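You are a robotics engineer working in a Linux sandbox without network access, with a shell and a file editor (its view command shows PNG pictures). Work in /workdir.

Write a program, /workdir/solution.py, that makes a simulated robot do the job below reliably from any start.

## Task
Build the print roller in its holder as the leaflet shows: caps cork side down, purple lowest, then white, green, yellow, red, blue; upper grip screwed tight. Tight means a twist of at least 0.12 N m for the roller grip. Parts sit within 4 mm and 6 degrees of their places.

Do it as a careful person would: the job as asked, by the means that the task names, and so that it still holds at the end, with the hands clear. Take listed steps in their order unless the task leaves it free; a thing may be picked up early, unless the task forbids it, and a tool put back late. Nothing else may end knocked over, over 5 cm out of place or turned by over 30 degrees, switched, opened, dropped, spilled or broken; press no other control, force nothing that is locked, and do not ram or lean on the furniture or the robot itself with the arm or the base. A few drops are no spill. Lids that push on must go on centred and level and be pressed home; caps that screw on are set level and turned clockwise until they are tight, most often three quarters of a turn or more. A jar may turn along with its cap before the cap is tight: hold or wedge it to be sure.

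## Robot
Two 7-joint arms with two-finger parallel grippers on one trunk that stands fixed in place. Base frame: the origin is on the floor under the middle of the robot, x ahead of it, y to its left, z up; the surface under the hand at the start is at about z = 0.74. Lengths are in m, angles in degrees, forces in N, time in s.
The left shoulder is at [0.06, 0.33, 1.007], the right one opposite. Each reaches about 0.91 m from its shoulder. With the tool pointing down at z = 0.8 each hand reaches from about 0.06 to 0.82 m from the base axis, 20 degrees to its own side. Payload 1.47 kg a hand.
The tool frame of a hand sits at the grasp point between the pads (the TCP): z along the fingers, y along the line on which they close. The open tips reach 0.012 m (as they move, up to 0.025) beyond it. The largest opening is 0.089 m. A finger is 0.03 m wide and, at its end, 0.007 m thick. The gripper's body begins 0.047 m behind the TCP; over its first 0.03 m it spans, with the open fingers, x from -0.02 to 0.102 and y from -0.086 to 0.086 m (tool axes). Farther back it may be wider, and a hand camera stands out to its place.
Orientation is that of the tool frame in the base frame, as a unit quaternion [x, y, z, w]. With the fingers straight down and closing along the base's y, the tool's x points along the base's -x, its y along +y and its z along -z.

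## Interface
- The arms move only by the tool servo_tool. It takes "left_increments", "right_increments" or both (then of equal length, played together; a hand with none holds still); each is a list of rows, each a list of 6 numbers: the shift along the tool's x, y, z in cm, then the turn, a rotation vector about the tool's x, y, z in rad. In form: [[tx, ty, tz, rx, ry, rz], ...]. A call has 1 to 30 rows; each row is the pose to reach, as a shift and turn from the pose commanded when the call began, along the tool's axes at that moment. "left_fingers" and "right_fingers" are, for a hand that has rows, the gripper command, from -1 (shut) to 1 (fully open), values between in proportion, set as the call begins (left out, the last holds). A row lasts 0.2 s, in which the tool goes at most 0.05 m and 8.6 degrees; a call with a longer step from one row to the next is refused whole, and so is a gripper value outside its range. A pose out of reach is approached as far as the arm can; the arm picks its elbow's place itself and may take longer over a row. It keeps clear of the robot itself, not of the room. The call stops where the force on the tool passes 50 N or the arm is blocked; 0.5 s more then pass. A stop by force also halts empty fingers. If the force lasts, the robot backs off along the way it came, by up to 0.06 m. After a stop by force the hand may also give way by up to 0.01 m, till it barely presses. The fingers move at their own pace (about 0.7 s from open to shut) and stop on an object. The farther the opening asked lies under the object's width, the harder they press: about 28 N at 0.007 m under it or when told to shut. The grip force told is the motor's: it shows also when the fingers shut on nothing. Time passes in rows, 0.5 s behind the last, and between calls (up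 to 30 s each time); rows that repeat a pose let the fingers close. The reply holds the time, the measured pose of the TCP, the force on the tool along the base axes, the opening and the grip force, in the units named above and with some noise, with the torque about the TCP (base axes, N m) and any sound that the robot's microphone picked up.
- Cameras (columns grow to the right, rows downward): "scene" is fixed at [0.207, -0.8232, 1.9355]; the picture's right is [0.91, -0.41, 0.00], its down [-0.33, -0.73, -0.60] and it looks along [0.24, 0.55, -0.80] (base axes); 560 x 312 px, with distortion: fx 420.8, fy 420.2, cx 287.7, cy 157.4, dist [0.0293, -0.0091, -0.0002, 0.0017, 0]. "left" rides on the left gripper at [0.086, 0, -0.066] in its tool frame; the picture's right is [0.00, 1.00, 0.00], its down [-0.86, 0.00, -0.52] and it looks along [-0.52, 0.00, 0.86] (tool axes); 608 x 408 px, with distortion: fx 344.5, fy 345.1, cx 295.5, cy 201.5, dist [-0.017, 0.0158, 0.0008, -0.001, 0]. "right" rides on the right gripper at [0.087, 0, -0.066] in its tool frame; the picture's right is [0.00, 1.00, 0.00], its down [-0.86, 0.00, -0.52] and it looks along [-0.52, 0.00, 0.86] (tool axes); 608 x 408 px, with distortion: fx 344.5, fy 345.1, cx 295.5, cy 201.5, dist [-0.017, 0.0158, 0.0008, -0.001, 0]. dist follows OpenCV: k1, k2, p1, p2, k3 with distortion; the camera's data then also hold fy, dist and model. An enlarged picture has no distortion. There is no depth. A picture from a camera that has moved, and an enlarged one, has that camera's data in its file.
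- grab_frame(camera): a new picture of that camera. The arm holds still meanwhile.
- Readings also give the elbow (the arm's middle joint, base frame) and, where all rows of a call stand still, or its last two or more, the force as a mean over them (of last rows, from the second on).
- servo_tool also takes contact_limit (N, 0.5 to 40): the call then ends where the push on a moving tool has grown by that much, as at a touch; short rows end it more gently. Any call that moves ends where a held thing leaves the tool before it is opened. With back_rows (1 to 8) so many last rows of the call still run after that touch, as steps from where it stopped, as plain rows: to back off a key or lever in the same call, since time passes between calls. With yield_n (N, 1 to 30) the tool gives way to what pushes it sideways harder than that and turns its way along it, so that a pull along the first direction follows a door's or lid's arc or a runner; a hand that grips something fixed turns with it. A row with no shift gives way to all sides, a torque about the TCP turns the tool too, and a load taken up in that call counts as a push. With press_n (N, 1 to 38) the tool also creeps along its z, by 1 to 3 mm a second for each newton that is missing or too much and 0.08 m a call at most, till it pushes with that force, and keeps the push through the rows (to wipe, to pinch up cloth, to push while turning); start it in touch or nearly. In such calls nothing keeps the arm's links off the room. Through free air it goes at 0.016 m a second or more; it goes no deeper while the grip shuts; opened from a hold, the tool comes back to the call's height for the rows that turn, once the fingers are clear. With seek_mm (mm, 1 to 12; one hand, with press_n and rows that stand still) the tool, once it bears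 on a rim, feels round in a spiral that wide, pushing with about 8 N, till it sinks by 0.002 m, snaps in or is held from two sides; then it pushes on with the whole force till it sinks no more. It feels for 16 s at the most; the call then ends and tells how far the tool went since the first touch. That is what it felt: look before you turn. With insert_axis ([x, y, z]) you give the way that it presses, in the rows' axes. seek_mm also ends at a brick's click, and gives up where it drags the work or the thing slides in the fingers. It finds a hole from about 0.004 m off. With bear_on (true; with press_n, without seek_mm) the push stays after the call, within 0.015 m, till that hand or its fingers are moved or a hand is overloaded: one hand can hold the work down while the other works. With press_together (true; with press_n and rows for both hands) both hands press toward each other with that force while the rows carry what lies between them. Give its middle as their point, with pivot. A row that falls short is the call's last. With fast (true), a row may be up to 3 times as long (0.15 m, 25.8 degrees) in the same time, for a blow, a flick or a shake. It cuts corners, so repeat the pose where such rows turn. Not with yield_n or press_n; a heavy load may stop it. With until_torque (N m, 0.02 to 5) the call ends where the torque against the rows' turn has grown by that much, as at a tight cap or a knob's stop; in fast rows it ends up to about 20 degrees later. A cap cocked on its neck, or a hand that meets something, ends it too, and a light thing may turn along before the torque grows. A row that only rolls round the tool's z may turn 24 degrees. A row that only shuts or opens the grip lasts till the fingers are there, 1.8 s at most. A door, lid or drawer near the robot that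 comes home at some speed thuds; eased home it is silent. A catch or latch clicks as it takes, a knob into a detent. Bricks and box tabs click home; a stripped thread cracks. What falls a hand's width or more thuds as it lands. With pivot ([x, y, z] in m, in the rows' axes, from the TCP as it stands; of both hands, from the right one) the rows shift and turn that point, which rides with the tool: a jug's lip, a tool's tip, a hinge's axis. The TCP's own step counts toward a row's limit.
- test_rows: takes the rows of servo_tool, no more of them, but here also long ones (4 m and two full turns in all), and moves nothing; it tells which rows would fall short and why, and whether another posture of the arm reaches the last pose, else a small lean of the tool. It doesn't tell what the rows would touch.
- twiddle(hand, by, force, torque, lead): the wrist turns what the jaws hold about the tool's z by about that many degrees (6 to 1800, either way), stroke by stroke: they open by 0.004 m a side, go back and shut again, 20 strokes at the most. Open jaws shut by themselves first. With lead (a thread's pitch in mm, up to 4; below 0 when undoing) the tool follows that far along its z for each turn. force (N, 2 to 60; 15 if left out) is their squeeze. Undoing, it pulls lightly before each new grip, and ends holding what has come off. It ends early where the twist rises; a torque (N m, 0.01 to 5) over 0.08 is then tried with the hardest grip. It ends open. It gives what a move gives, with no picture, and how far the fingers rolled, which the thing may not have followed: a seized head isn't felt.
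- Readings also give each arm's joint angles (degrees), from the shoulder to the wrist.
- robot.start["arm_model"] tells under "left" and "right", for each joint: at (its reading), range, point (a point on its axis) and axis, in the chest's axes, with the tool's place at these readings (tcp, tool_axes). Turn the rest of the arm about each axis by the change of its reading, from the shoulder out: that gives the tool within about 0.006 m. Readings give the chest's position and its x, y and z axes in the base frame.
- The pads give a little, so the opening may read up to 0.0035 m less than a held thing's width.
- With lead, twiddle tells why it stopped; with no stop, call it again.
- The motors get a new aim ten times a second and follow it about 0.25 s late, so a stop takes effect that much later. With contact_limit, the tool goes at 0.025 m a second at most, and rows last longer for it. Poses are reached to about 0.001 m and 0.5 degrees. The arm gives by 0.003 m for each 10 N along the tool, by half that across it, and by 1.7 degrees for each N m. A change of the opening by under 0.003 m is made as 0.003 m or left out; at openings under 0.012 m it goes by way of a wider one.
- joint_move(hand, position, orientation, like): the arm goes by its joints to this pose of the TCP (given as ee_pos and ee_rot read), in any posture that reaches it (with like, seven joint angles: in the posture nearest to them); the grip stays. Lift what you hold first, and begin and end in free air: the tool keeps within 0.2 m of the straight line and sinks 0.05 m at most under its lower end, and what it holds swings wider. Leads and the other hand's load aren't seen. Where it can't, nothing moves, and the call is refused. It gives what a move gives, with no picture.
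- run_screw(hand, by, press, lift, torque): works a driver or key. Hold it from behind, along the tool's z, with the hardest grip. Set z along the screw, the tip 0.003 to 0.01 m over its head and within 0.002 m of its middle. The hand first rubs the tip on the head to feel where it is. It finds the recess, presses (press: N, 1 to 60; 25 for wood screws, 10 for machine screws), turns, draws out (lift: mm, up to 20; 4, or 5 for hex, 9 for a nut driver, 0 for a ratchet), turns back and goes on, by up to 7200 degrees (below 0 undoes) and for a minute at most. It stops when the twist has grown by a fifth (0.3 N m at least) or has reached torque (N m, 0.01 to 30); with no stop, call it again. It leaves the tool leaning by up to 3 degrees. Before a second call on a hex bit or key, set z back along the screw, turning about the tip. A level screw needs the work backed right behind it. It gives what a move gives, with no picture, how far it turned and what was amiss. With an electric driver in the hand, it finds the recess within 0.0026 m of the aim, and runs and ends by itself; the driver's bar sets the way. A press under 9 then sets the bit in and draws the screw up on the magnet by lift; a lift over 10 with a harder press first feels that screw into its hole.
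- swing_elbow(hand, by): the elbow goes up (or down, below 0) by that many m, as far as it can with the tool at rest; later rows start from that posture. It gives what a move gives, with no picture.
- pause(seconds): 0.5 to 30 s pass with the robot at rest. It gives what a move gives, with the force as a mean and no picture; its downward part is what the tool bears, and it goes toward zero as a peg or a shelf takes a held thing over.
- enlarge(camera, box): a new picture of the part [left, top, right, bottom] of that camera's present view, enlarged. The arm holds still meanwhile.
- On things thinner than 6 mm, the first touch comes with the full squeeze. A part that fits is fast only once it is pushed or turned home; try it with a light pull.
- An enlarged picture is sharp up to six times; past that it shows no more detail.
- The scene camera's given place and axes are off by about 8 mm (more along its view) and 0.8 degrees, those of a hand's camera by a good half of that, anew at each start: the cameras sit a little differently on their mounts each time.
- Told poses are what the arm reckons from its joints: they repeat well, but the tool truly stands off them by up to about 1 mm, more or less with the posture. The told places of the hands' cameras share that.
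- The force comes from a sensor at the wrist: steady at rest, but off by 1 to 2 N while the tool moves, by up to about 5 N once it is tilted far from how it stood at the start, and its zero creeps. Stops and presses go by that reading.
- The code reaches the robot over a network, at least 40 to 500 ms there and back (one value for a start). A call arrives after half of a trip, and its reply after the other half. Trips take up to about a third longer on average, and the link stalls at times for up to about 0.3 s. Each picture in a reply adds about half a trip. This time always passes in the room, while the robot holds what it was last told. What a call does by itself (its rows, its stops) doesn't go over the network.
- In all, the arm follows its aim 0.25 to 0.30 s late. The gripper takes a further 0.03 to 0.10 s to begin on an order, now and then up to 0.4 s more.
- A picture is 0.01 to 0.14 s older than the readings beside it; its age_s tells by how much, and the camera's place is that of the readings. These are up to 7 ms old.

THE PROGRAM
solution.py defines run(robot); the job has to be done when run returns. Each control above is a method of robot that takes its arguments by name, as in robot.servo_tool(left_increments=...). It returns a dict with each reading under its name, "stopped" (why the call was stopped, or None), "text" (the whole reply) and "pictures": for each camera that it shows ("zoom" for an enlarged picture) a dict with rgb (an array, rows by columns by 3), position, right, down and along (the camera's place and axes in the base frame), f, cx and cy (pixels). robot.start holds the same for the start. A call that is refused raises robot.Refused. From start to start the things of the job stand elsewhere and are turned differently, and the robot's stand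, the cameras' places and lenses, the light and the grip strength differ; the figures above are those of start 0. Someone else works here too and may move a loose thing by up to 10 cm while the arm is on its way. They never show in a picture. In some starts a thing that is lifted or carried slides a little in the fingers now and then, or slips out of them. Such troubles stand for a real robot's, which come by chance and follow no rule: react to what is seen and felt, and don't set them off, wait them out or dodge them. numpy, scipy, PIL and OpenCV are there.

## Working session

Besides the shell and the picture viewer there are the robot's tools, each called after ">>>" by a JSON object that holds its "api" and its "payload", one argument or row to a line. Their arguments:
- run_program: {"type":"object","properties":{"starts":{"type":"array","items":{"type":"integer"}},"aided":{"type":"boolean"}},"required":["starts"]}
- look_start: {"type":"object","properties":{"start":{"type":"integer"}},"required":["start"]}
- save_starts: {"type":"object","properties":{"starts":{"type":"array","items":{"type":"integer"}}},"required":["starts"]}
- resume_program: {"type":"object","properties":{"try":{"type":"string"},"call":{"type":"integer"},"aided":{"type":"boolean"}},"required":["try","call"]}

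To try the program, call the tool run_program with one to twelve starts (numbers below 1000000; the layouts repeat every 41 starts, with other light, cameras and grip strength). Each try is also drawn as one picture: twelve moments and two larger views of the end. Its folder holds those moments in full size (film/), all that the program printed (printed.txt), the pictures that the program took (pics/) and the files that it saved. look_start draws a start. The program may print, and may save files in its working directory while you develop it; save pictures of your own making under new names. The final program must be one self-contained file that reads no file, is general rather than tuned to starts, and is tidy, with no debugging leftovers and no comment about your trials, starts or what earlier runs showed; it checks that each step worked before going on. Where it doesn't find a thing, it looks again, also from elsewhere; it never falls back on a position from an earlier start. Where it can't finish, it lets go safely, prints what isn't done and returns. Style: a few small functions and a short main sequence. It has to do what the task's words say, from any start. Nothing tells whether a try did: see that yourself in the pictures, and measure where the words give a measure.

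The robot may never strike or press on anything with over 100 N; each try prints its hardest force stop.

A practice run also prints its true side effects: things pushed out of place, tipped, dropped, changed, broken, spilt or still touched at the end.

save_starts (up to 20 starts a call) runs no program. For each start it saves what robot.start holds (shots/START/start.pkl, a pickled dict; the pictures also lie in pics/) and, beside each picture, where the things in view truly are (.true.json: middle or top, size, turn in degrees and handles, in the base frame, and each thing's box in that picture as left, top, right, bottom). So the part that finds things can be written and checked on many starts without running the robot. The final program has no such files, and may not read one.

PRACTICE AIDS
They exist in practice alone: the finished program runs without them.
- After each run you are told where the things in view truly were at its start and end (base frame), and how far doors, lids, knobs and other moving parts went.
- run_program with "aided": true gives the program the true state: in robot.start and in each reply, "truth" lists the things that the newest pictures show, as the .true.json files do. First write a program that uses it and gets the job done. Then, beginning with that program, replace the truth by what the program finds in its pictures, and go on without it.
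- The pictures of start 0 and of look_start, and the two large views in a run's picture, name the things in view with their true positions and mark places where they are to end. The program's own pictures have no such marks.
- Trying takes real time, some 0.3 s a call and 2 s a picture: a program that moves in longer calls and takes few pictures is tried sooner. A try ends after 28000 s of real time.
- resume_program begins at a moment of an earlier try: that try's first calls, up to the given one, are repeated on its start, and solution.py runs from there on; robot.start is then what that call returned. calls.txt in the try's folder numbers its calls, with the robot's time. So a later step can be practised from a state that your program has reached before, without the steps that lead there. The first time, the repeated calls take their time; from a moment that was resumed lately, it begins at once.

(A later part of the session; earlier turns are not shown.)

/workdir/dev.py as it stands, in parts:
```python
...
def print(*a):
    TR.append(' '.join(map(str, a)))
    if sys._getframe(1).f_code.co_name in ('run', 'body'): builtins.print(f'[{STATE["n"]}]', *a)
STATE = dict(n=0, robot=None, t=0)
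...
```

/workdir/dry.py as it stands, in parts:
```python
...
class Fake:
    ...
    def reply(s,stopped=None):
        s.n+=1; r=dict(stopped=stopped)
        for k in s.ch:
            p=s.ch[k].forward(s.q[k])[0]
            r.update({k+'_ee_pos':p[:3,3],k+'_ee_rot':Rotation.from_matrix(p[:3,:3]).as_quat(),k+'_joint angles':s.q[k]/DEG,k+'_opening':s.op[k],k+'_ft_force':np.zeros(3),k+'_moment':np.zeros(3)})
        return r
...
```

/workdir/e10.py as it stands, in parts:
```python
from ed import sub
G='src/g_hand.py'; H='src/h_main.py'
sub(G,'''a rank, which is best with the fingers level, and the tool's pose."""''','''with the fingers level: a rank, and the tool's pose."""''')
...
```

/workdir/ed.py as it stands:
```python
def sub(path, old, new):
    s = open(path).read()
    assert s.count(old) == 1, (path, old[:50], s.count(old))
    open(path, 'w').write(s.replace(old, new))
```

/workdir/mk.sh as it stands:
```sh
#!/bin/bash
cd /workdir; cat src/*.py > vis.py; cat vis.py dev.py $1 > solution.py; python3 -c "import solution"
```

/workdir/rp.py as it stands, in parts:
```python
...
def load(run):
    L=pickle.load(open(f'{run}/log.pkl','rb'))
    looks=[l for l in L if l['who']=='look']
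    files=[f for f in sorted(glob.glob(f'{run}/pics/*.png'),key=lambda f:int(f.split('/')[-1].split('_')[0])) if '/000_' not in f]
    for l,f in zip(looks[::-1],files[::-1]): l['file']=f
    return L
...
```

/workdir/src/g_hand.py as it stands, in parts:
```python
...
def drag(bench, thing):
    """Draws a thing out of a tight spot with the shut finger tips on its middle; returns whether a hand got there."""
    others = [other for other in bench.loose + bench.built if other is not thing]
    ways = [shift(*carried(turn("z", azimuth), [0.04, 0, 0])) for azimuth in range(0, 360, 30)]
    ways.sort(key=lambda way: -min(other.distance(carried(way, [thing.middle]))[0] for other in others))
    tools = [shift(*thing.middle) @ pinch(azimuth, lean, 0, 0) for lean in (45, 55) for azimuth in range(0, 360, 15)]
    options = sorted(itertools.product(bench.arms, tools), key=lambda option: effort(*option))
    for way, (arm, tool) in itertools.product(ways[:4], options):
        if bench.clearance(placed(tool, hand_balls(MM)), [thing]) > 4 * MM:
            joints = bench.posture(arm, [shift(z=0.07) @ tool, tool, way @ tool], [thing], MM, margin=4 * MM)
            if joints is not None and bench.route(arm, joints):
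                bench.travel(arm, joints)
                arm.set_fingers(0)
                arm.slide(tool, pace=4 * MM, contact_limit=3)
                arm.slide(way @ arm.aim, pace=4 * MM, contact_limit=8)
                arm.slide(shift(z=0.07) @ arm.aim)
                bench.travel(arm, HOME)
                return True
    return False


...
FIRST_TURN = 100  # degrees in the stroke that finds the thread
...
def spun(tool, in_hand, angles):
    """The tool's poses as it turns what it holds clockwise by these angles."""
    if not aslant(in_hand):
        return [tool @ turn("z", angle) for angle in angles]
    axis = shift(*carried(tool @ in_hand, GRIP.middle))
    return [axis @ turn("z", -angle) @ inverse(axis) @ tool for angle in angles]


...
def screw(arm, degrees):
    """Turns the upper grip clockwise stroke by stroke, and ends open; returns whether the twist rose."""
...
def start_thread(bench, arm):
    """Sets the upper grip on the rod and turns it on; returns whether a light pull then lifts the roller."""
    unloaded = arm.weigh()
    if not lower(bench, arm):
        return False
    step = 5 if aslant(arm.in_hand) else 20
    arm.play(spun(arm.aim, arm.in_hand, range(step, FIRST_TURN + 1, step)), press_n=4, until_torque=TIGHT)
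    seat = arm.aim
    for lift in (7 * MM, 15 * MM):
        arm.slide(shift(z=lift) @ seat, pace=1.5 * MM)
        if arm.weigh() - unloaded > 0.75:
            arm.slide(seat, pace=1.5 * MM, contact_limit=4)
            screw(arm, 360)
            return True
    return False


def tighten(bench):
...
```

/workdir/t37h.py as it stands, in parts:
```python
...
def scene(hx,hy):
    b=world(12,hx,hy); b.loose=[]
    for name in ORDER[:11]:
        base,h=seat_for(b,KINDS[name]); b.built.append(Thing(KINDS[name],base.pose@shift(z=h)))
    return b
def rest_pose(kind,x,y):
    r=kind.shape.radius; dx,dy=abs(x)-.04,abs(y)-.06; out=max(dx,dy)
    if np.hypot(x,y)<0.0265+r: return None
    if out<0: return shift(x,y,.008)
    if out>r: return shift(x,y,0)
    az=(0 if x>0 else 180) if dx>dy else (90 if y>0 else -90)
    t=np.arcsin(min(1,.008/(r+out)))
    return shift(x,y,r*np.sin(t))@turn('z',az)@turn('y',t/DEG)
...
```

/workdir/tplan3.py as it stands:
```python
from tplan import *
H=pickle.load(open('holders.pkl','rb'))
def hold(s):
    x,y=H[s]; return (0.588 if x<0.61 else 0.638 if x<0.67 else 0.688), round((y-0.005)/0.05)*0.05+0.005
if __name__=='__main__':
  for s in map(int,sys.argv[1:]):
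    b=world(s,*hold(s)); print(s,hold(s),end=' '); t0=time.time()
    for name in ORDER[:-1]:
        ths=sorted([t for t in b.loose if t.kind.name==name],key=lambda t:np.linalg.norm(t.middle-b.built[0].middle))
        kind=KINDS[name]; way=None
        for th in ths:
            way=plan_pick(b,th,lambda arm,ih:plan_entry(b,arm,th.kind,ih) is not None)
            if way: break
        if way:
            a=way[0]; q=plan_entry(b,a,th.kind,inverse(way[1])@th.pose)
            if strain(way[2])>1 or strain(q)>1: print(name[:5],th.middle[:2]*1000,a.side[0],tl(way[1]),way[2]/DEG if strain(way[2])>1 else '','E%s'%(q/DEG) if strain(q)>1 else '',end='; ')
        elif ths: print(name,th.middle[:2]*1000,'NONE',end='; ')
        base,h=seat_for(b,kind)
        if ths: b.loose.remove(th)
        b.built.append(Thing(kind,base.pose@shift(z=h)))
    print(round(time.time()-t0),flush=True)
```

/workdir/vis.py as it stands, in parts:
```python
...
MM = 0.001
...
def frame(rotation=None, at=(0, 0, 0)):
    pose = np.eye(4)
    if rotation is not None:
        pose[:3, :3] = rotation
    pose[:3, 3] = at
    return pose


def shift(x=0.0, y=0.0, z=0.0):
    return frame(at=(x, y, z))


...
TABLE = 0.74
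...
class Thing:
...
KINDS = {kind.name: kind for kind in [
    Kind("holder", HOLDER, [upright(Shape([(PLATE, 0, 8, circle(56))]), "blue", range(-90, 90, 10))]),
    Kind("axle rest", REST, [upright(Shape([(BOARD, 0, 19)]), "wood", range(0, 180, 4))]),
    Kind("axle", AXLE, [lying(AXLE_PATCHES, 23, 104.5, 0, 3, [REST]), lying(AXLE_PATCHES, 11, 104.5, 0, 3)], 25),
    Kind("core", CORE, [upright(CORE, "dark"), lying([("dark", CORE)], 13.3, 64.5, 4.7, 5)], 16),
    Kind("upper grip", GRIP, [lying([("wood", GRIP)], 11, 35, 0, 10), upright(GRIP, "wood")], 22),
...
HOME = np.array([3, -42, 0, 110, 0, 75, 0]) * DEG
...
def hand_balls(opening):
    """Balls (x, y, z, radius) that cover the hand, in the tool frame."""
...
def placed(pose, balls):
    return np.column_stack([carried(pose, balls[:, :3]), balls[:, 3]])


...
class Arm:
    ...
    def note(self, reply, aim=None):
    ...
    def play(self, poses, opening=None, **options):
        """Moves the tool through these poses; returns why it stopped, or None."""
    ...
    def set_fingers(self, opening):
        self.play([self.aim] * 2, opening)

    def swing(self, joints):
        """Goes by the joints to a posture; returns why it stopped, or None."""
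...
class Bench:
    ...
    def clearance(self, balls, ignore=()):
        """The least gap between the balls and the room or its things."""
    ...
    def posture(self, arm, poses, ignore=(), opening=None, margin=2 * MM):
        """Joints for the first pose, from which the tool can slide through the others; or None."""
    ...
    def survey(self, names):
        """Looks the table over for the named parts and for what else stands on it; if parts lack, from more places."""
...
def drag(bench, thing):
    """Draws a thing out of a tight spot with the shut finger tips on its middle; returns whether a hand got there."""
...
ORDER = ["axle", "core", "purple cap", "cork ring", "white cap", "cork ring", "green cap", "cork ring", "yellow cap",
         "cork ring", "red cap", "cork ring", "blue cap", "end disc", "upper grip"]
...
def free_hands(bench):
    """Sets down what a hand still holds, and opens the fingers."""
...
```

```bash
cd /workdir && cat > e1.py <<'EOF'
from ed import sub
sub('src/g_hand.py', '''    """Sets the upper grip on the rod and turns it on; returns whether a light pull then lifts the roller."""
''', '''    """Sets the upper grip on the rod and turns it on; returns whether a light pull then lifts the roller.

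    If it does not, the turn is undone, so that the hand cannot carry the roller off."""
''')
sub('src/g_hand.py', '''            screw(arm, 360)
            return True
    return False
''', '''            screw(arm, 360)
            return True
    arm.play(spun(arm.aim, arm.in_hand, range(-step, -FIRST_TURN - 21, -step)))
    return False
''')
EOF
python3 e1.py; grep -n "drag" runs/047_start1/trace.txt | head; sed -n 150,162p runs/047_start1/calls.txt | cut -c1-260
python3 - <<'EOF'
import pickle
L=pickle.load(open('/workdir/runs/047_start1/log.pkl','rb'))
print(type(L), len(L))
for i in range(150,160):
    e=L[i]
    try:
        print(i, [ (type(x), (list(x.keys())[:6] if isinstance(x,dict) else x)) for x in e] if i==150 else '')
        r=[x for x in e if isinstance(x,dict) and 'stopped' in x][0]
        print(i, e[0], r['stopped'], {k:r[k] for k in r if k.endswith('ee_pos') or k.endswith('ft_force') or k.endswith('opening')})
    except Exception as ex: print(i, ex, str(e)[:300])
EOF
```

```text
49:drag [151-158] t=329 cpu=1.0 (True, array([646.4,  63.1, 750.7]))
63:drag [185-192] t=399 cpu=0.8 (True, array([646.3,  62.8, 750.6]))
77:drag [219-226] t=466 cpu=0.9 (True, array([646.5,  62.9, 750.8]))
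91:drag [253-260] t=534 cpu=0.9 (True, array([646.4,  62.7, 750.6]))
105:drag [287-294] t=600 cpu=0.8 (True, array([646.7,  63. , 750.9]))
150 304.1 s joint_move
151 304.4 s enlarge
152 311.9 s joint_move
153 315.9 s joint_move
154 317.7 s servo_tool
155 321.3 s servo_tool
156 324.3 s servo_tool
157 326.0 s servo_tool
158 329.4 s joint_move
159 331.2 s pause
160 332.8 s servo_tool
161 334.6 s pause
162 336.6 s servo_tool
<class 'list'> 440
150 [(<class 'str'>, 'who'), (<class 'str'>, 'n'), (<class 'str'>, 'name'), (<class 'str'>, 'kw'), (<class 'str'>, 'reply')]
150 list index out of range {'who': 'call', 'n': 97, 'name': 'servo_tool', 'kw': {'right_increments': [[0.4166704818200695, -3.4068502186013205e-06, -0.7216910295867796, 2.6976432782162897e-16, -6.247513984682918e-19, 1.1034835846205171e-17], [0.8333409636401501, -6.8137004344270835e-06, -1.443382059173559, 2.6976432782162897e
151 
151 list index out of range {'who': 'call', 'n': 98, 'name': 'joint_move', 'kw': {'hand': 'right', 'position': [0.6067286612243514, 0.004351766406294089, 1.098190018005697], 'like': [20.102650068574096, 12.698602141801373, 7.562300391320418, 89.9063586011626, 17.92182236049446, 53.069437143556314, -40.584064608015794], 'orient
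152 
152 list index out of range {'who': 'call', 'n': 99, 'name': 'enlarge', 'kw': {'camera': 'right', 'box': [175, 174, 385, 315]}, 'reply': {'stopped': None, '2.89 times; it has an f, cx and cy of its own': ''}}
153 
153 list index out of range {'who': 'look', 'n': 99, 'side': 'right', 'pose': array([[ 8.70559542e-01, -4.91929609e-01, -1.14605629e-02,
         6.26179814e-01],
       [-4.92062572e-01, -8.70356271e-01, -1.88251682e-02,
         3.92376993e-02],
       [-7.14115170e-04,  2.20277439e-02, -9.99757105e-01,
         1.19081068e+
154 
154 list index out of range {'who': 'see_held', 'n': 99, 'shape': 'CORE', 'start': array([[-5.02128700e-01, -8.64789809e-01, -2.31407091e-03,
         6.12310767e-01],
       [ 8.64792847e-01, -5.02127845e-01, -9.78894753e-04,
         1.36275782e-02],
       [-3.15421233e-04, -2.49272312e-03,  9.99996843e-01,
         9.71812
155 
155 list index out of range {'who': 'see_held', 'n': 99, 'shape': 'CORE', 'start': array([[-0.50259104, -0.86391206,  0.03252995,  0.61077042],
       [ 0.86381181, -0.50029391,  0.05945715,  0.01103894],
       [-0.03509121,  0.05798239,  0.99770068,  0.97175364],
       [ 0.        ,  0.        ,  0.        ,  1.        ]]),
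156 
156 list index out of range {'who': 'see_held', 'n': 99, 'shape': 'CORE', 'start': array([[-0.50287913, -0.86355835, -0.03714237,  0.61359549],
       [ 0.86366991, -0.50030267, -0.06141274,  0.01576712],
       [ 0.03445105, -0.06296193,  0.99742113,  0.97243488],
       [ 0.        ,  0.        ,  0.        ,  1.        ]]),
157 
157 list index out of range {'who': 'see_base', 'n': 99, 'shape': None, 'start': array([[ 0.99999753, -0.00222223,  0.        ,  0.58979711],
       [ 0.00222223,  0.99999753,  0.        ,  0.05481357],
       [ 0.        ,  0.        ,  1.        ,  0.74879755],
       [ 0.        ,  0.        ,  0.        ,  1.        ]]), '
158 
158 list index out of range {'who': 'call', 'n': 100, 'name': 'servo_tool', 'kw': {'right_increments': [[0.9079250617422652, -1.9487449572730964, 0.8102170022083688, 0.004919131779898423, -0.00030491268297335133, -0.005895927776965758], [1.8158501234845303, -3.897489914546204, 1.6204340044167376, 0.009838263559796471, -0.00060
159 
159 list index out of range {'who': 'call', 'n': 101, 'name': 'servo_tool', 'kw': {'right_increments': [[-0.20044900293861856, 0.0018444268444162137, 0.34615511168997193, 4.975454172072153e-19, 5.091832894282388e-18, -1.5787041994590197e-17], [-0.4008980058772149, 0.0036888536888268764, 0.6923102233799217, 4.975454172072153e-1
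```

```bash
cd /workdir && cat src/f_bench.py; cat dev.py | head -60
```

```text
# ---------------------------------------------------------------- the bench: what stands where, and moving about it

SURVEY = [(x, side * y) for side in (1, -1) for x, y in [(0.56, 0.03), (0.68, 0.28), (0.46, 0.28), (0.42, 0.18)]]
WIDER_SURVEY = [(x, side * y) for side in (1, -1) for x, y in [(0.38, 0.1), (0.72, 0.1), (0.74, 0.33), (0.5, 0.36)]]


class Bench:
    def __init__(self, robot):
        self.arms = [Arm(robot, "left"), Arm(robot, "right")]
        self.loose, self.built = [], []
        self.failed = []  # the tool's poses in the grasps that did not work
        self.sought = []  # the place over the part that was last sought
        self.foot = np.zeros((0, 2))  # points on the lower edges of the leaflets
        self.floor, self.wall = TABLE + CORE.length, 0.46  # the arms keep above and within these until the first survey

    def clearance(self, balls, ignore=()):
        """The least gap between the balls and the room or its things."""
        points, radii = balls[:, :3], balls[:, 3]
        x, y, z = points.T
        leaflets = np.maximum(0.85 * (self.foot[:, :1] + 0.6 * (z - TABLE) - x), abs(self.foot[:, 1:] - y) - 5 * MM)
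        above = z - self.floor + np.where(radii < 5 * MM, 8 * MM, 0)  # finger tips may skim the table
        gaps = [above, self.wall - y, leaflets.min(0, initial=9)]
        for thing in self.loose + self.built:
            bounds = np.linalg.norm(points - thing.middle, axis=1) - thing.shape.length / 2 - thing.shape.radius
            if thing not in ignore and (bounds - radii).min() < 0.06:
                gaps.append(thing.distance(points))
        return (np.min(gaps, 0) - radii).min()

    def room(self, arm, balls, ignore=()):
        """The clearance of an arm's balls, also from the other arm where that waits."""
        other = next(other for other in self.arms if other is not arm).waiting
        between = np.linalg.norm(balls[:, None, :3] - other[:, :3], axis=2) - balls[:, 3:] - other[:, 3]
        return min(self.clearance(balls, ignore), between.min() - 0.01)

    def passable(self, arm, route, drift):
        """Whether the straight ways in joint space between these postures are free; long swings may drift so far."""
        ends = [self.room(arm, arm.balls(route[k])) for k in (0, -1)]
        for leg, (first, last) in enumerate(zip(route, route[1:])):
            sweep = abs(last - first).max()
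            for share in np.linspace(0, 1, int(sweep * 40) + 2):
                least = min(0.02, ends[0] + 0.04 * (leg + share), ends[1] + 0.04 * (len(route) - 1 - leg - share))
                least += drift * min(1, 2 * sweep * min(share, 1 - share))
                if self.room(arm, arm.balls(first + share * (last - first))) < least - 6 * MM:
                    return False
        return True

    def route(self, arm, goal):
        """The postures on the arm's lowest free way to the goal, or None."""
        for via, drift, height in itertools.product(([], [HOME]), (0.04, 0.02, 0), (0, 0.86, 0.93, 1.0, 1.07, 1.14)):
            stops = [raised(arm, arm.joints, height), *via, raised(arm, goal, height), goal]
            stops = [stop for stop, before in zip(stops, [arm.joints] + stops) if stop is not before]
            if self.passable(arm, [arm.joints] + stops, drift):
                return stops
        return None

    def travel(self, arm, goal):
        """Takes the arm to a posture, with the other arm out of the way."""
        for other in self.arms:
            if other is not arm and goal is not HOME and abs(other.joints - HOME).max() > 15 * DEG:
                self.travel(other, HOME)
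        stops = self.route(arm, goal)
        if stops is None:
            raise Trouble(f"the {arm.side} arm has no free way")
        for stop in stops:
            stopped = arm.swing(stop)
            if stopped:
                raise Trouble(f"the {arm.side} arm was stopped on its way: {stopped}")

    def posture(self, arm, poses, ignore=(), opening=None, margin=2 * MM):
        """Joints for the first pose, from which the tool can slide through the others; or None."""
        hand = hand_balls(opening or arm.opening)
        for first in itertools.islice(arm.chain.postures(poses[0]), 2):
            joints = first
            for pose in poses:
                joints = arm.chain.solve(pose, joints)
                if joints is None:
                    break
                balls = arm.chain.balls(joints, hand)
                if self.room(arm, balls, ignore) < margin or (balls @ [0, 1, 0, 1.5]).max() > self.wall:
                    break
            else:
                return first
        return None

    def views_from(self, arm, places):
        """Wide views straight down from those of the places (x, y) that lie on the arm's side."""
        for x, y in places:
            joints = self.posture(arm, [shift(x, y, 1.09) @ leaning(0, 31)]) if y * arm.chain.shoulder[1] > 0 else None
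            if joints is not None:
                self.travel(arm, joints)
                yield arm.look(screens=self.built[1:])

    def look_at(self, balls, ways):
        """An enlarged view of the balls from the first of these offsets that a camera can reach."""
        point = balls[:, :3].mean(0)
        arms = sorted(self.arms, key=lambda arm: np.linalg.norm(arm.pose[:3, 3] - point))
        for arm, way, aside, lean in itertools.product(arms, ways, (0, -30, 30, -60, 60), (45, 31, 58, 15, 0)):
            tool = leaning(heading(point - arm.chain.shoulder) + aside, lean)
            right, down, ahead = -(tool @ CAMERA)[:3, :3].T @ way
            if abs(right) < 0.55 * ahead and -0.4 * ahead < down < 0.05 * ahead:
                joints = self.posture(arm, [shift(*point + way - (tool @ CAMERA)[:3, 3]) @ tool], margin=0.02)
                if joints is not None and self.route(arm, joints):
                    self.travel(arm, joints)
                    return arm.look(balls)
        raise Trouble("no camera gets a clear view")

    def survey(self, names):
        """Looks the table over for the named parts and for what else stands on it; if parts lack, from more places."""
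        plans, holder = [], self.built[:1]
        for places in (SURVEY + self.sought, WIDER_SURVEY):
            plans += [Plan(view) for arm in self.arms for view in self.views_from(arm, places)]
            if self.floor > TABLE:
                self.floor, self.foot, self.wall = TABLE, leaflet_foot(plans, holder[0]), wall_side(plans)
            self.loose = spot(plans, KINDS["axle rest"], 1, holder)
            for name, kind in KINDS.items():
                self.loose += spot(plans, kind, names.count(name), holder + self.loose, 0.4)
            for thing in self.parts(names[0]) if self.sought else ():
                self.examine(thing)
            for name, count in self.lacking(names).items():
                guesses = spot(plans, KINDS[name], count + 2, holder + self.loose, 0.12, fallen=True)
                guesses += self.hiding_places(KINDS[name])
                self.loose += itertools.islice(filter(self.examine, guesses), count)
            self.loose += spot(plans, KINDS["bottle cap"], 9, holder + self.loose)
            if not self.lacking(names):
                break

    def lacking(self, names):
        return collections.Counter(names) - collections.Counter(thing.kind.name for thing in self.loose)

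    def hiding_places(self, kind):
        """Cork hardly shows on wood, so a ring that was lost is also sought all along the axle's rest."""
        rests = self.parts("axle rest") if kind.shape is RING and self.built[1:] else []
        return [Thing(kind, rest.pose @ shift(x * MM, 0, 5 * MM)) for rest in rests for x in (0, 30, -30, 60, -60)]

    def seek(self, thing):
        """Makes later surveys also look from right over this thing."""
        self.sought = [np.clip(thing.middle[:2], [0.4, -0.45], [0.72, 0.38])]

    def parts(self, name):
        """The loose things of this name: one that lies on another first, then those near the holder."""
        things = [thing for thing in self.loose if thing.kind.name == name]
        holder = self.built[0].middle
        return sorted(things, key=lambda thing: np.linalg.norm(thing.middle - holder) - 100 * thing.middle[2])

    def examine(self, thing):
        """Looks closely at a part that may have fallen, from the holder's far side; returns whether it is there."""
        away = heading(thing.middle - self.built[0].middle)
        ways = [carried(turn("z", away + aside), [0.11, 0, 0.18]) for aside in sorted(range(-180, 180, 45), key=abs)]
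        try:
            view = self.look_at(thing.balls() + [0, 0, 0, 20 * MM], ways)
        except Trouble:
            return False
        view.screens += self.built[1:]
        resting = fit_resting(view, thing.shape, thing.pose, 15 * MM, range(-30, 30, 3))
        fallen = fit_fallen(view, thing)
        pose, share = fallen if fallen[1] > resting[1] + 0.07 else resting
        if share < (0.75 if thing.shape is RING else 0.6):
            return False
        on_edge = thing.shape is CAP and abs(pose[2, 2]) < 0.2  # its looks then tell little of its height
        thing.pose = resting[0] if on_edge else pose
        return True


def raised(arm, joints, height):
    """The posture with the tool lifted to this height, and drawn in as far as that needs."""
    pose = arm.chain.forward(joints)[0]
    inward = (arm.chain.shoulder - pose[:3, 3]) * [1, 1, 0]
    for share in (0, 0.07, 0.15) if pose[2, 3] < height - 0.02 else ():
        lifted = arm.chain.solve(shift(*inward * share) @ shift(z=height - pose[2, 3]) @ pose, joints)
        if lifted is not None:
            return lifted
    return joints


def calibrate(bench, arm):
    """Finds the holder, and from its looks on several sides how the hand's camera truly sits."""
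    sightings = (spot([Plan(view)], KINDS["holder"], 1, []) for view in bench.views_from(arm, SURVEY + WIDER_SURVEY))
    holder = next(itertools.chain.from_iterable(sightings), None)
    if holder is None:
        raise Trouble("the holder is not in sight")
    top, views, seen, mounts = carried(holder.pose, HOLDER.length * UP), [], [], []
    for aside, lean in ((-45, 12), (45, 12), (35, 50), (0, 31), (-35, 50)):
        tool = leaning(heading(top - arm.chain.shoulder) + aside, lean)
        eye = top - (tool @ CAMERA)[:3, :3] @ [0, -0.03, 0.26]
        joints = bench.posture(arm, [shift(*eye - (tool @ CAMERA)[:3, 3]) @ tool])
        if joints is not None:
            bench.travel(arm, joints)
            view = arm.look(holder.balls())
            depths = [shift(*view.pose[:3, 2] * depth * MM) @ holder.pose for depth in range(-18, 19, 4)]
            pose = best_overlap(view, HOLDER, depths, 12 * MM)
            for _ in range(2):
                pose, share = fit_edges(view, HOLDER, pose, pose, pose, [8, 8, 8, 2, 2, 2])
            if share > 0.65:
                views.append(view)
                seen.append(inverse(view.pose) @ pose)
                mounts.append(as_step(inverse(CAMERA) @ inverse(arm.pose) @ view.told))
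    if len(views) < 3:
        raise Trouble(f"the {arm.side} camera does not show the holder well")

    def stand(values):
        return shift(*holder.pose[:3, 3] + values[6:9]) @ turn("z", heading(holder.pose[:3, 0]) + values[9] / DEG)

    def misses(values):
        back, error = inverse(stand(values)), nudge(values[:6])
        steps = [as_step(back @ view.told @ error @ pose) for view, pose in zip(views, seen)]
        return np.r_[(np.array(steps) / np.repeat([0.5 * MM, 0.1 * DEG], 3)).ravel(),
                     values[:6] / np.repeat([5 * MM, 0.5 * DEG], 3), (stand(values)[2, 3] - TABLE) / (0.5 * MM)]

    values = least_squares(misses, np.zeros(10), x_scale=MM, loss="soft_l1").x
    arm.mount, arm.mount_error = CAMERA @ nudge(np.mean(mounts, 0)), nudge(values[:6])
    bench.built = [Thing(holder.kind, stand(values))]


# ================= development suffix
import pickle, time, sys, traceback
np.set_printoptions(precision=1, suppress=True, linewidth=200)
LOG = []
import builtins
TR = []
def print(*a):
    TR.append(' '.join(map(str, a)))
    if sys._getframe(1).f_code.co_name in ('run', 'body'): builtins.print(f'[{STATE["n"]}]', *a)
STATE = dict(n=0, robot=None, t=0)
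def _st(pose): return as_step(pose) / np.repeat([MM, DEG], 3)
_fit = fit_edges
def fit_edges(view, shape, start, expected, pivot, spread):
    pose, share = _fit(view, shape, start, expected, pivot, spread)
    who = sys._getframe(1).f_code.co_name
    if who in ('fit_resting', '<genexpr>'): who = sys._getframe(2).f_code.co_name
    if who not in ('spot', 'fit_fallen'):
        if who != 'calibrate':
            print(f'   fit {who} #{view.n} share {share:.2f}', _st(inverse(pivot) @ pose @ inverse(expected) @ pivot))
        im = np.ascontiguousarray(getattr(view, 'drawn', view.rgb[:, :, ::-1]).copy())
        for p in view.outline(shape, pose)[1]:
            cv2.circle(im, (int(p[0] * 8), int(p[1] * 8)), 7, (255, 0, 255), -1, cv2.LINE_AA, 3)
        if who != 'see_held': view.drawn = im
        cv2.imwrite(f'fit_{view.n:03d}.jpg', im)
        LOG.append(dict(who=who, n=view.n, shape=next((k for k, v in globals().items() if v is shape), None), start=start, expected=expected, pivot=pivot, spread=spread, pose=pose, share=share))
    return pose, share
_look = Arm.look
def look(self, at=None, screens=()):
    view = _look(self, at, screens)
    view.n = STATE['n']
    LOG.append(dict(who='look', n=view.n, side=self.side, pose=view.pose, told=view.told, tool=view.tool, opening=self.opening, zoom=at is not None,
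                    held=self.held and (self.held.kind.name, self.in_hand.copy()), built=[(t.kind.name, t.pose.copy()) for t in STATE['bench'].built]))
    return view
Arm.look = look
class Spy:
    def __init__(s, robot): s.robot = robot; s.start = robot.start
    def __getattr__(s, name):
        f = getattr(s.robot, name)
        if name == 'Refused': return f
        def call(**kw):
            r = f(**kw); STATE['n'] += 1
            STATE['t'] = r.get('time_s', STATE['t'])
            LOG.append(dict(who='call', n=STATE['n'], name=name, kw=kw, reply={k: v for k, v in r.items() if k not in ('pictures', 'truth', 'text')}))
            if r.get('stopped') or 'sound' in r['text'] or 'hear' in r['text']:
                print('  !', STATE['n'], name, (r.get('stopped') or '')[:90], [l for l in r['text'].split('\n') if 'sound' in l or 'hear' in l])
            if 'truth' in r: STATE['truth'] = r['truth']
            return r
        return call
def trace(name, info=lambda r, *a, **k: ''):
    owner, attr = (globals()[name.split('.')[0]], name.split('.')[1]) if '.' in name else (None, name)
    f = getattr(owner, attr) if owner else globals()[attr]
    def g(*a, **k):
        n0, c0 = STATE['n'], time.process_time()
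        try: r = f(*a, **k)
        except Exception as e:
            print(f'{name} [{n0}-{STATE["n"]}] RAISED {e!r}'); raise
        print(f'{name} [{n0}-{STATE["n"]}] t={STATE["t"]:.0f} cpu={time.process_time() - c0:.1f}', info(r, *a, **k))
        return r
```

```bash
cd /workdir && python3 - <<'EOF'
import pickle, numpy as np
L=pickle.load(open('/workdir/runs/047_start1/log.pkl','rb'))
for e in L:
    if e['who']=='call' and 153<=e['n']<=158:
        r=e['reply']
        inc=[v for k,v in e['kw'].items() if k.endswith('increments')]
        side=[k for k in e['kw'] if k.endswith('increments')]
        print(e['n'], e['name'], side, np.round(inc[0][-1],2) if inc else '', r['stopped'], {k:r[k] for k in r if k.endswith('ee_pos') or k.endswith('ft_force') or k.endswith('ee_rot')})
EOF
sed -n 40,52p runs/047_start1/trace.txt | cut -c1-220; ls runs/047_start1/pics | head -60 | tr '\n' ' '
```

```text
153 joint_move []  None {'left_ee_pos': [0.6403, 0.0733, 0.8467], 'left_ee_rot': [0.767, -0.443, 0.402, 0.232], 'left_ft_force': [-0.4, -0.1, 0.4], 'right_ee_pos': [0.4006, -0.3123, 1.3094], 'right_ee_rot': [0.948, 0.024, 0.317, -0.007], 'right_ft_force': [-0.1, 0.7, -0.2]}
154 servo_tool ['left_increments'] [ 0.  0.  0. -0.  0. -0.] None {'left_ee_pos': [0.6404, 0.0735, 0.8469], 'left_ee_rot': [0.767, -0.443, 0.402, 0.232], 'left_ft_force': [-0.7, -0.1, 0.4], 'right_ee_pos': [0.4006, -0.3122, 1.3094], 'right_ee_rot': [0.948, 0.024, 0.317, -0.007], 'right_ft_force': [-0.2, 0.5, -0.2]}
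155 servo_tool ['left_increments'] [-5.73  0.    4.02  0.    0.    0.  ] stopped in row 14 (left hand): the force on the tool changed by as much as was asked; the commanded pose now lies on the row's line, as far along as the tool got {'left_ee_pos': [0.641, 0.0726, 0.8011], 'left_ee_rot': [0.768, -0.443, 0.401, 0.233], 'left_ft_force': [-0.8, -0.1, 0.3], 'right_ee_pos': [0.4006, -0.3122, 1.3094], 'right_ee_rot': [0.948, 0.024, 0.317, -0.007], 'right_ft_force': [-0.2, 0.6, -0.2]}
156 servo_tool ['left_increments'] [ 1.15 -3.46  1.64  0.   -0.    0.  ] None {'left_ee_pos': [0.6805, 0.0731, 0.8008], 'left_ee_rot': [0.768, -0.442, 0.401, 0.232], 'left_ft_force': [-0.6, -0.2, 0.3], 'right_ee_pos': [0.4006, -0.3123, 1.3094], 'right_ee_rot': [0.948, 0.024, 0.317, -0.007], 'right_ft_force': [0.0, 0.6, 0.0]}
157 servo_tool ['left_increments'] [ 5.73  0.   -4.02  0.   -0.    0.  ] None {'left_ee_pos': [0.681, 0.0731, 0.8714], 'left_ee_rot': [0.768, -0.442, 0.401, 0.231], 'left_ft_force': [-0.1, -0.3, 0.7], 'right_ee_pos': [0.4006, -0.3123, 1.3094], 'right_ee_rot': [0.948, 0.024, 0.317, -0.007], 'right_ft_force': [-0.2, 0.5, -0.2]}
158 joint_move []  None {'left_ee_pos': [0.4001, 0.3125, 1.3085], 'left_ee_rot': [0.948, -0.025, 0.318, 0.008], 'left_ft_force': [-0.8, -0.1, 0.5], 'right_ee_pos': [0.4006, -0.3122, 1.3094], 'right_ee_rot': [0.948, 0.025, 0.317, -0.008], 'right_ft_force': [-0.2, 0.7, -0.1]}
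   fit examine #151 share 0.43 [-1.  -0.2 -0.1 -0.   0.   1.7]
Bench.examine [149-151] t=304 cpu=2.4 ('red cap', True, array([646.4,  63.1, 750.7]), 11)
Bench.survey [130-151] t=304 cpu=8.8 axle r(0.602,0.206|0.749) red ca(0.646,0.063|0.751) foot [ 790. -620.] [810. 270.] wall 0.616
== red cap at call 151
plan_pick [151-151] t=304 cpu=0.0 ('red cap', None)
plan_pick [151-151] t=304 cpu=0.0 ('red cap', None)
plan_pick [151-151] t=304 cpu=0.0 ('red cap', None)
plan_pick [151-151] t=304 cpu=0.0 ('red cap', None)
  ! 155 servo_tool stopped in row 14 (left hand): the force on the tool changed by as much as was asked; the  []
drag [151-158] t=329 cpu=1.0 (True, array([646.4,  63.1, 750.7]))
Setback: the red cap had to be drawn out of a tight spot.
   fit rise_of #164 share 0.97 [ -0.1   0.1  -0.   -0.   -0.  -13.1]
   fit rise_of #164 share 0.29 [-0.9 -0.7 -2.5  0.1 -0.2  4.9]
000_left.json 000_left.png 000_right.json 000_right.png 000_scene.json 000_scene.png 011_left.json 011_left.png 013_zoom.json 013_zoom.png 016_zoom.json 016_zoom.png 021_zoom.json 021_zoom.png 026_zoom.json 026_zoom.png 031_zoom.json 031_zoom.png 035_right.json 035_right.png 038_zoom.json 038_zoom.png 040_zoom.json 040_zoom.png 043_zoom.json 043_zoom.png 048_zoom.json 048_zoom.png 053_zoom.json 053_zoom.png 057_left.json 057_left.png 060_left.json 060_left.png 062_left.json 062_left.png 065_left.json 065_left.png 069_right.json 069_right.png 071_right.json 071_right.png 074_right.json 074_right.png 076_right.json 076_right.png 081_zoom.json 081_zoom.png 095_zoom.json 095_zoom.png 113_zoom.json 113_zoom.png 118_zoom.json 118_zoom.png 125_zoom.json 125_zoom.png 138_zoom.json 138_zoom.png 143_zoom.json 143_zoom.png 
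```

```bash
cd /workdir && python3 - <<'EOF'
import pickle, numpy as np
import vis
from vis import *
L=pickle.load(open('/workdir/runs/047_start1/log.pkl','rb'))
for e in L:
    if e['who']=='call' and e['reply']['stopped'] and e['n']>150:
        r=e['reply']
        print(e['n'], r['stopped'][:30], r['left_ee_pos'], r['left_ee_rot'], r['left_ft_force'], r['left_moment'], r['left_opening'])
        if e['n']==155:
            T=frame(Rotation.from_quat(r['left_ee_rot']).as_matrix(), r['left_ee_pos'])
            print(np.round(T,3)); b=placed(T, hand_balls(0.001))
            print(np.round(b[np.argsort(b[:,2]-b[:,3])[:6]],3))
EOF
ls runs/047_start1/film
```

```text
155 stopped in row 14 (left hand): [0.641, 0.0726, 0.8011] [0.768, -0.443, 0.401, 0.233] [-0.8, -0.1, 0.3] [0.06, -0.03, 0.09] 0.0
[[ 0.287 -0.866  0.409  0.641]
 [-0.493 -0.5   -0.712  0.073]
 [ 0.821  0.003 -0.57   0.801]
 [ 0.     0.     0.     1.   ]]
[[0.65  0.066 0.781 0.005]
 [0.642 0.061 0.781 0.005]
 [0.646 0.073 0.787 0.005]
 [0.638 0.068 0.787 0.005]
 [0.653 0.061 0.79  0.005]
 [0.645 0.056 0.79  0.005]]
189 stopped in row 13 (left hand): [0.6407, 0.0728, 0.8026] [0.768, -0.445, 0.398, 0.231] [-0.8, 0.0, 0.7] [0.07, -0.01, 0.1] 0.0
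223 stopped in row 13 (left hand): [0.6414, 0.0721, 0.803] [0.767, -0.444, 0.401, 0.232] [-0.9, 0.2, 0.6] [0.05, 0.0, 0.07] 0.0
257 stopped in row 13 (left hand): [0.6413, 0.0724, 0.8024] [0.768, -0.444, 0.398, 0.232] [-0.7, 0.0, 0.5] [0.08, -0.02, 0.09] 0.0
291 stopped in row 14 (left hand): [0.6419, 0.0728, 0.8014] [0.767, -0.446, 0.399, 0.232] [-0.6, 0.0, 0.7] [0.08, 0.0, 0.06] 0.0
00_0s.png
01_24s.png
02_46s.png
03_76s.png
04_99s.png
05_159s.png
06_198s.png
07_247s.png
08_312s.png
09_408s.png
10_509s.png
11_609s.png
```

```bash
cd /workdir && cat > e2.py <<'EOF'
from ed import sub
sub('src/g_hand.py', '''        if bench.clearance(placed(tool, hand_balls(MM)), [thing]) > 4 * MM:
            joints = bench.posture(arm, [shift(z=0.07) @ tool, tool, way @ tool], [thing], MM, margin=4 * MM)
''', '''        path = [shift(z=height * MM) @ end for end in (tool, way @ tool) for height in range(0, 70, 10)]
        if all(bench.clearance(placed(pose, hand_balls(MM)), [thing]) > 3 * MM for pose in path):
            joints = bench.posture(arm, [shift(z=0.07) @ tool, tool, way @ tool], [thing], MM, margin=3 * MM)
''')
EOF
python3 e2.py; ./mk.sh; cat t38.py; python3 - <<'EOF'
import pickle, numpy as np
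L=pickle.load(open('/workdir/runs/047_start1/log.pkl','rb'))
e=[e for e in L if e['who']=='look' and e['n']==151][0]
print([(n,np.round(p[:3,3],3)) for n,p in e['built']])
EOF
```

```text
from t37h import *
import dry
r=dry.Fake(12)
b=scene(.639,.005); k=KINDS['cork ring']
for a in b.arms: a.robot=r; a.note(r.reply()); a.swing(HOME); a.set_fingers(0.06)
for x,y in ((.049,.018),(.045,0),(.05,0),(.06,0),(.06,.03),(.07,-.01),(.04,.03)):
    t=Thing(k,shift(.639,.005,TABLE)@rest_pose(k,x+.0001,y)); b.loose=[t]; t0=time.time()
    d=drag(b,t); print(x,y,d,round(time.time()-t0,1),[(a.side,tl(a.pose),a.pose[:3,3]*1000,a.joints/DEG) for a in b.arms if abs(a.joints-HOME).max()>.3],r.notes)
    for a in b.arms: a.set_fingers(0.06); print('  room',round(b.room(a,a.balls(a.joints))*1000),end=''); b.travel(a,HOME)
    print()
[('holder', array([0.589, 0.056, 0.739])), ('axle', array([0.589, 0.055, 0.749])), ('core', array([0.59 , 0.055, 0.819]))]
```

```bash
cd /workdir && cat t37h.py | head -40; cat > t39.py <<'EOF'
from t37h import *
import dry
r=dry.Fake(12)
for name,(hx,hy),pts in (('red cap',(.589,.056),((.057,.007),)),('cork ring',(.639,.005),((.049,.018),(.05,0),(.06,0),(.06,.03),(.04,.03)))):
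  b=scene(hx,hy); k=KINDS[name]
  for a in b.arms: a.robot=r; a.note(r.reply()); a.swing(HOME); a.set_fingers(0.06)
  for x,y in pts:
    t=Thing(k,shift(hx,hy,TABLE)@rest_pose(k,x+.0001,y)); b.loose=[t]; t0=time.time()
    d=drag(b,t); print(name,x,y,d,round(time.time()-t0,1),r.notes)
EOF
timeout 100 python3 t39.py
```

```text
# graspability of thin parts that come to rest round the holder
from tplan3 import *
import vis
rng=np.random.default_rng(1)
def scene(hx,hy):
    b=world(12,hx,hy); b.loose=[]
    for name in ORDER[:11]:
        base,h=seat_for(b,KINDS[name]); b.built.append(Thing(KINDS[name],base.pose@shift(z=h)))
    return b
def rest_pose(kind,x,y):
    r=kind.shape.radius; dx,dy=abs(x)-.04,abs(y)-.06; out=max(dx,dy)
    if np.hypot(x,y)<0.0265+r: return None
    if out<0: return shift(x,y,.008)
    if out>r: return shift(x,y,0)
    az=(0 if x>0 else 180) if dx>dy else (90 if y>0 else -90)
    t=np.arcsin(min(1,.008/(r+out)))
    return shift(x,y,r*np.sin(t))@turn('z',az)@turn('y',t/DEG)
def ok(b,t): return plan_pick(b,t,lambda a,ih: plan_entry(b,a,t.kind,ih) is not None)
red cap 0.057 0.007 True 1.3 []
cork ring 0.049 0.018 True 1.2 []
cork ring 0.05 0 True 0.6 []
cork ring 0.06 0 True 1.3 []
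cork ring 0.06 0.03 True 0.2 []
cork ring 0.04 0.03 True 0.2 []
```

```bash
cd /workdir && cat >> x_far.py <<'EOF'
_parts = Bench.parts
def parts(self, name):
    things = _parts(self, name)
    if name == 'cork ring' and STATE.get('did'):
        things = sorted(things, key=lambda t: np.linalg.norm(t.middle - self.built[0].middle - [0.07, 0, -0.02]))[:1]
    return things
Bench.parts = parts
_ts = take_stock
def take_stock(bench):
    STATE['stock'] = STATE.get('stock', 0) + 1
    if STATE['stock'] > 4: raise KeyboardInterrupt
    if STATE.get('did') and ORDER[-1] == 'cork ring' and len(ORDER) == 3:
        free_hands(bench); bench.survey(['cork ring'] * 5); return
    _ts(bench)
EOF
sed -i 's/raise KeyboardInterrupt/raise Trouble("test over")/' x_far.py; ./mk.sh x_far.py
```

```text
(no output)
```

>>> {"api": "run_program", "payload": {
  "starts": [1,40]
}}

```text
start 1: the program ran to its end; ended at 464 s after 224 calls; force stops 0; side effects: none; picture: runs/048_start1/film.png
truly, at the start (base frame, m): roller axle middle [0.621, 0.208, 0.763], turned -176.0 degrees; roller core middle [0.508, -0.223, 0.804], turned 17.0 degrees; violet print cap middle [0.489, -0.372, 0.746], turned 13.0 degrees; cork ring middle [0.708, 0.017, 0.744], turned 104.0 degrees; white print cap middle [0.565, 0.29, 0.746], turned -165.0 degrees; cork ring middle [0.754, 0.389, 0.744], turned 171.0 degrees; green print cap middle [0.734, -0.197, 0.746], turned -101.0 degrees; cork ring middle [0.743, -0.114, 0.744], turned 143.0 degrees; yellow print cap middle [0.498, 0.127, 0.746], turned 134.0 degrees; cork ring middle [0.737, 0.283, 0.744], turned 42.0 degrees; red print cap middle [0.691, 0.099, 0.746], turned -165.0 degrees; cork ring middle [0.61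, -0.092, 0.744], turned 49.0 degrees; blue print cap middle [0.523, -0.043, 0.746], turned -113.0 degrees; end disc middle [0.646, 0.393, 0.744], turned 13.0 degrees; roller grip middle [0.647, -0.169, 0.751], turned -27.0 degrees; axle rest middle [0.601, 0.207, 0.749], turned -86.0 degrees
truly, at the end (base frame, m): roller axle middle [0.589, 0.055, 0.853], turned -30.0 degrees; roller core middle [0.589, 0.055, 0.882], turned 61.0 degrees; violet print cap middle [0.489, -0.372, 0.746], turned 13.0 degrees; cork ring middle [0.708, 0.017, 0.744], turned 104.0 degrees; white print cap middle [0.565, 0.29, 0.746], turned -165.0 degrees; cork ring middle [0.754, 0.389, 0.744], turned 171.0 degrees; green print cap middle [0.734, -0.197, 0.746], turned -101.0 degrees; cork ring middle [0.743, -0.114, 0.744], turned 143.0 degrees; yellow print cap middle [0.498, 0.127, 0.746], turned 134.0 degrees; cork ring middle [0.737, 0.283, 0.744], turned 42.0 degrees; red print cap middle [0.649, 0.063, 0.75], turned -164.0 degrees; cork ring middle [0.61, -0.092, 0.744], turned 49.0 degrees; blue print cap middle [0.523, -0.043, 0.746], turned -113.0 degrees; end disc middle [0.646, 0.393, 0.744], turned 13.0 degrees; roller grip middle [0.647, -0.169, 0.751], turned -27.0 degrees
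[116] Setback: test drop 0.040 -105.
[150] Setback: the red cap had to be drawn out of a tight spot.
[184] Setback: the red cap had to be drawn out of a tight spot.
[218] Setback: the red cap had to be drawn out of a tight spot.
[218] Setback: test over.
[218] Setback: test over.
[224] Not done: putting the red cap on, tightening the upper grip.

start 40: the program ran to its end; ended at 423 s after 226 calls; force stops 0; side effects: none; picture: runs/048_start40/film.png
truly, at the start (base frame, m): roller axle middle [0.658, 0.169, 0.763], turned -179.0 degrees; roller core middle [0.612, 0.084, 0.804], turned -23.0 degrees; violet print cap middle [0.696, -0.171, 0.746], turned -156.0 degrees; cork ring middle [0.795, 0.09, 0.744], turned -83.0 degrees; white print cap middle [0.486, 0.043, 0.746], turned -41.0 degrees; cork ring middle [0.803, 0.311, 0.744], turned -152.0 degrees; green print cap middle [0.628, -0.37, 0.746], turned -8.0 degrees; cork ring middle [0.725, -0.029, 0.744], turned -168.0 degrees; yellow print cap middle [0.697, 0.267, 0.746], turned -153.0 degrees; cork ring middle [0.473, 0.188, 0.744], turned -64.0 degrees; red print cap middle [0.705, 0.476, 0.746], turned 57.0 degrees; cork ring middle [0.549, -0.167, 0.744], turned 180.0 degrees; blue print cap middle [0.723, -0.39, 0.746], turned -38.0 degrees; end disc middle [0.733, 0.031, 0.744], turned -19.0 degrees; roller grip middle [0.767, -0.3, 0.751], turned -8.0 degrees; axle rest middle [0.638, 0.168, 0.749], turned -89.0 degrees
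truly, at the end (base frame, m): roller axle middle [0.639, 0.006, 0.853], turned 30.0 degrees; roller core middle [0.639, 0.005, 0.882], turned 25.0 degrees; violet print cap middle [0.696, -0.171, 0.746], turned -156.0 degrees; cork ring middle [0.795, 0.09, 0.744], turned -83.0 degrees; white print cap middle [0.486, 0.043, 0.746], turned -41.0 degrees; cork ring middle [0.803, 0.311, 0.744], turned -152.0 degrees; green print cap middle [0.628, -0.37, 0.746], turned -8.0 degrees; cork ring middle [0.725, -0.029, 0.744], turned -168.0 degrees; yellow print cap middle [0.697, 0.267, 0.746], turned -153.0 degrees; cork ring middle [0.696, 0.012, 0.744], turned -134.0 degrees; red print cap middle [0.705, 0.476, 0.746], turned 57.0 degrees; cork ring middle [0.549, -0.167, 0.744], turned 180.0 degrees; blue print cap middle [0.723, -0.39, 0.746], turned -38.0 degrees; end disc middle [0.733, 0.031, 0.744], turned -19.0 degrees; roller grip middle [0.767, -0.3, 0.751], turned -8.0 degrees
[118] Setback: test drop 0.028 -90.
[152] Setback: the cork ring had to be drawn out of a tight spot.
[186] Setback: the cork ring had to be drawn out of a tight spot.
[220] Setback: the cork ring had to be drawn out of a tight spot.
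[220] Setback: test over.
[220] Setback: test over.
[226] Not done: putting the cork ring on, tightening the upper grip.
```

```bash
cd /workdir; python3 - <<'EOF'
import pickle, numpy as np
from vis import *
for run,lo,hi in (('048_start1',145,150),('048_start40',147,152)):
  L=pickle.load(open(f'/workdir/runs/{run}/log.pkl','rb'))
  for e in L:
    if e['who']=='call' and lo<=e['n']<=hi:
        r=e['reply']
        side=([k.split('_')[0] for k in e['kw'] if k.endswith('increments')] or [e['kw'].get('hand')])[0]
        if side is None: continue
        T=frame(Rotation.from_quat(r[side+'_ee_rot']).as_matrix(), r[side+'_ee_pos'])
        b=placed(T, hand_balls(0.001)); low=b[np.argmin(b[:,2]-b[:,3])]
        print(e['n'], e['name'], side, (r['stopped'] or '')[:25], r[side+'_ee_pos'], r[side+'_ft_force'], np.round(T[:3,2],2), 'low', np.round(low,4))
EOF
grep -h "drag\|examine \[" runs/048_start1/trace.txt runs/048_start40/trace.txt | cut -c1-200
```

```text
145 joint_move left  [0.6438, 0.0732, 0.8467] [-0.6, -0.1, 0.3] [ 0.41 -0.71 -0.57] low [0.645  0.0621 0.8267 0.0045]
146 servo_tool left  [0.6437, 0.0731, 0.8468] [-0.5, -0.3, 0.5] [ 0.41 -0.71 -0.57] low [0.6449 0.062  0.8268 0.0045]
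147 servo_tool left stopped in row 14 (left h [0.6436, 0.0728, 0.8015] [-0.8, 0.2, 0.2] [ 0.41 -0.71 -0.57] low [0.6448 0.0617 0.7815 0.0045]
148 servo_tool left  [0.6841, 0.0726, 0.8012] [-0.3, -0.1, 0.3] [ 0.41 -0.71 -0.57] low [0.6853 0.0615 0.7812 0.0045]
149 servo_tool left  [0.6833, 0.0726, 0.8714] [-0.5, -0.1, 0.0] [ 0.41 -0.71 -0.57] low [0.6845 0.0615 0.8514 0.0045]
150 joint_move left  [0.3996, 0.3123, 1.3086] [-0.7, 0.0, 0.2] [ 0.6  -0.03 -0.8 ] low [0.403  0.3076 1.2865 0.0045]
147 joint_move left  [0.6887, 0.0225, 0.8412] [-0.3, 1.0, 4.1] [ 0.41 -0.71 -0.57] low [0.6977 0.0158 0.8213 0.0045]
148 servo_tool left  [0.6872, 0.0216, 0.8406] [-1.2, 0.1, 2.7] [ 0.41 -0.71 -0.57] low [0.6962 0.0149 0.8206 0.0045]
149 servo_tool left stopped in row 18 (left h [0.688, 0.0214, 0.7772] [-1.4, 0.1, 2.9] [ 0.41 -0.71 -0.57] low [0.697  0.0147 0.7572 0.0045]
150 servo_tool left  [0.7224, 0.0415, 0.7771] [-1.7, 0.5, 2.8] [ 0.41 -0.71 -0.57] low [0.7314 0.0348 0.7571 0.0045]
151 servo_tool left  [0.7219, 0.0415, 0.8471] [-1.4, 0.4, 2.8] [ 0.41 -0.71 -0.57] low [0.7309 0.0349 0.8271 0.0045]
152 joint_move left  [0.4007, 0.3118, 1.3082] [-1.0, -0.6, 0.8] [ 0.6  -0.03 -0.8 ] low [0.4044 0.3161 1.286  0.0045]
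Bench.examine [141-143] t=289 cpu=2.4 ('red cap', True, array([649.2,  63.4, 750.9]), 10)
drag [143-150] t=314 cpu=1.0 (True, array([649.2,  63.4, 750.9]))
Bench.examine [175-177] t=359 cpu=2.1 ('red cap', True, array([648.8,  63.2, 749.8]), 10)
drag [177-184] t=385 cpu=0.9 (True, array([648.8,  63.2, 749.8]))
Bench.examine [209-211] t=430 cpu=2.3 ('red cap', True, array([648.7,  63.1, 749.9]), 10)
drag [211-218] t=455 cpu=0.9 (True, array([648.7,  63.1, 749.9]))
Bench.examine [141-144] t=267 cpu=2.8 ('cork ring', True, array([693.4,  11.9, 744.3]), 0)
drag [144-152] t=292 cpu=0.8 (True, array([693.4,  11.9, 744.3]))
Bench.examine [175-178] t=332 cpu=2.6 ('cork ring', True, array([693.5,  11.6, 744.2]), 0)
drag [178-186] t=354 cpu=0.7 (True, array([693.5,  11.6, 744.2]))
Bench.examine [209-212] t=391 cpu=2.5 ('cork ring', True, array([693.6,  11.4, 744.1]), 0)
drag [212-220] t=414 cpu=0.7 (True, array([693.6,  11.4, 744.1]))
```

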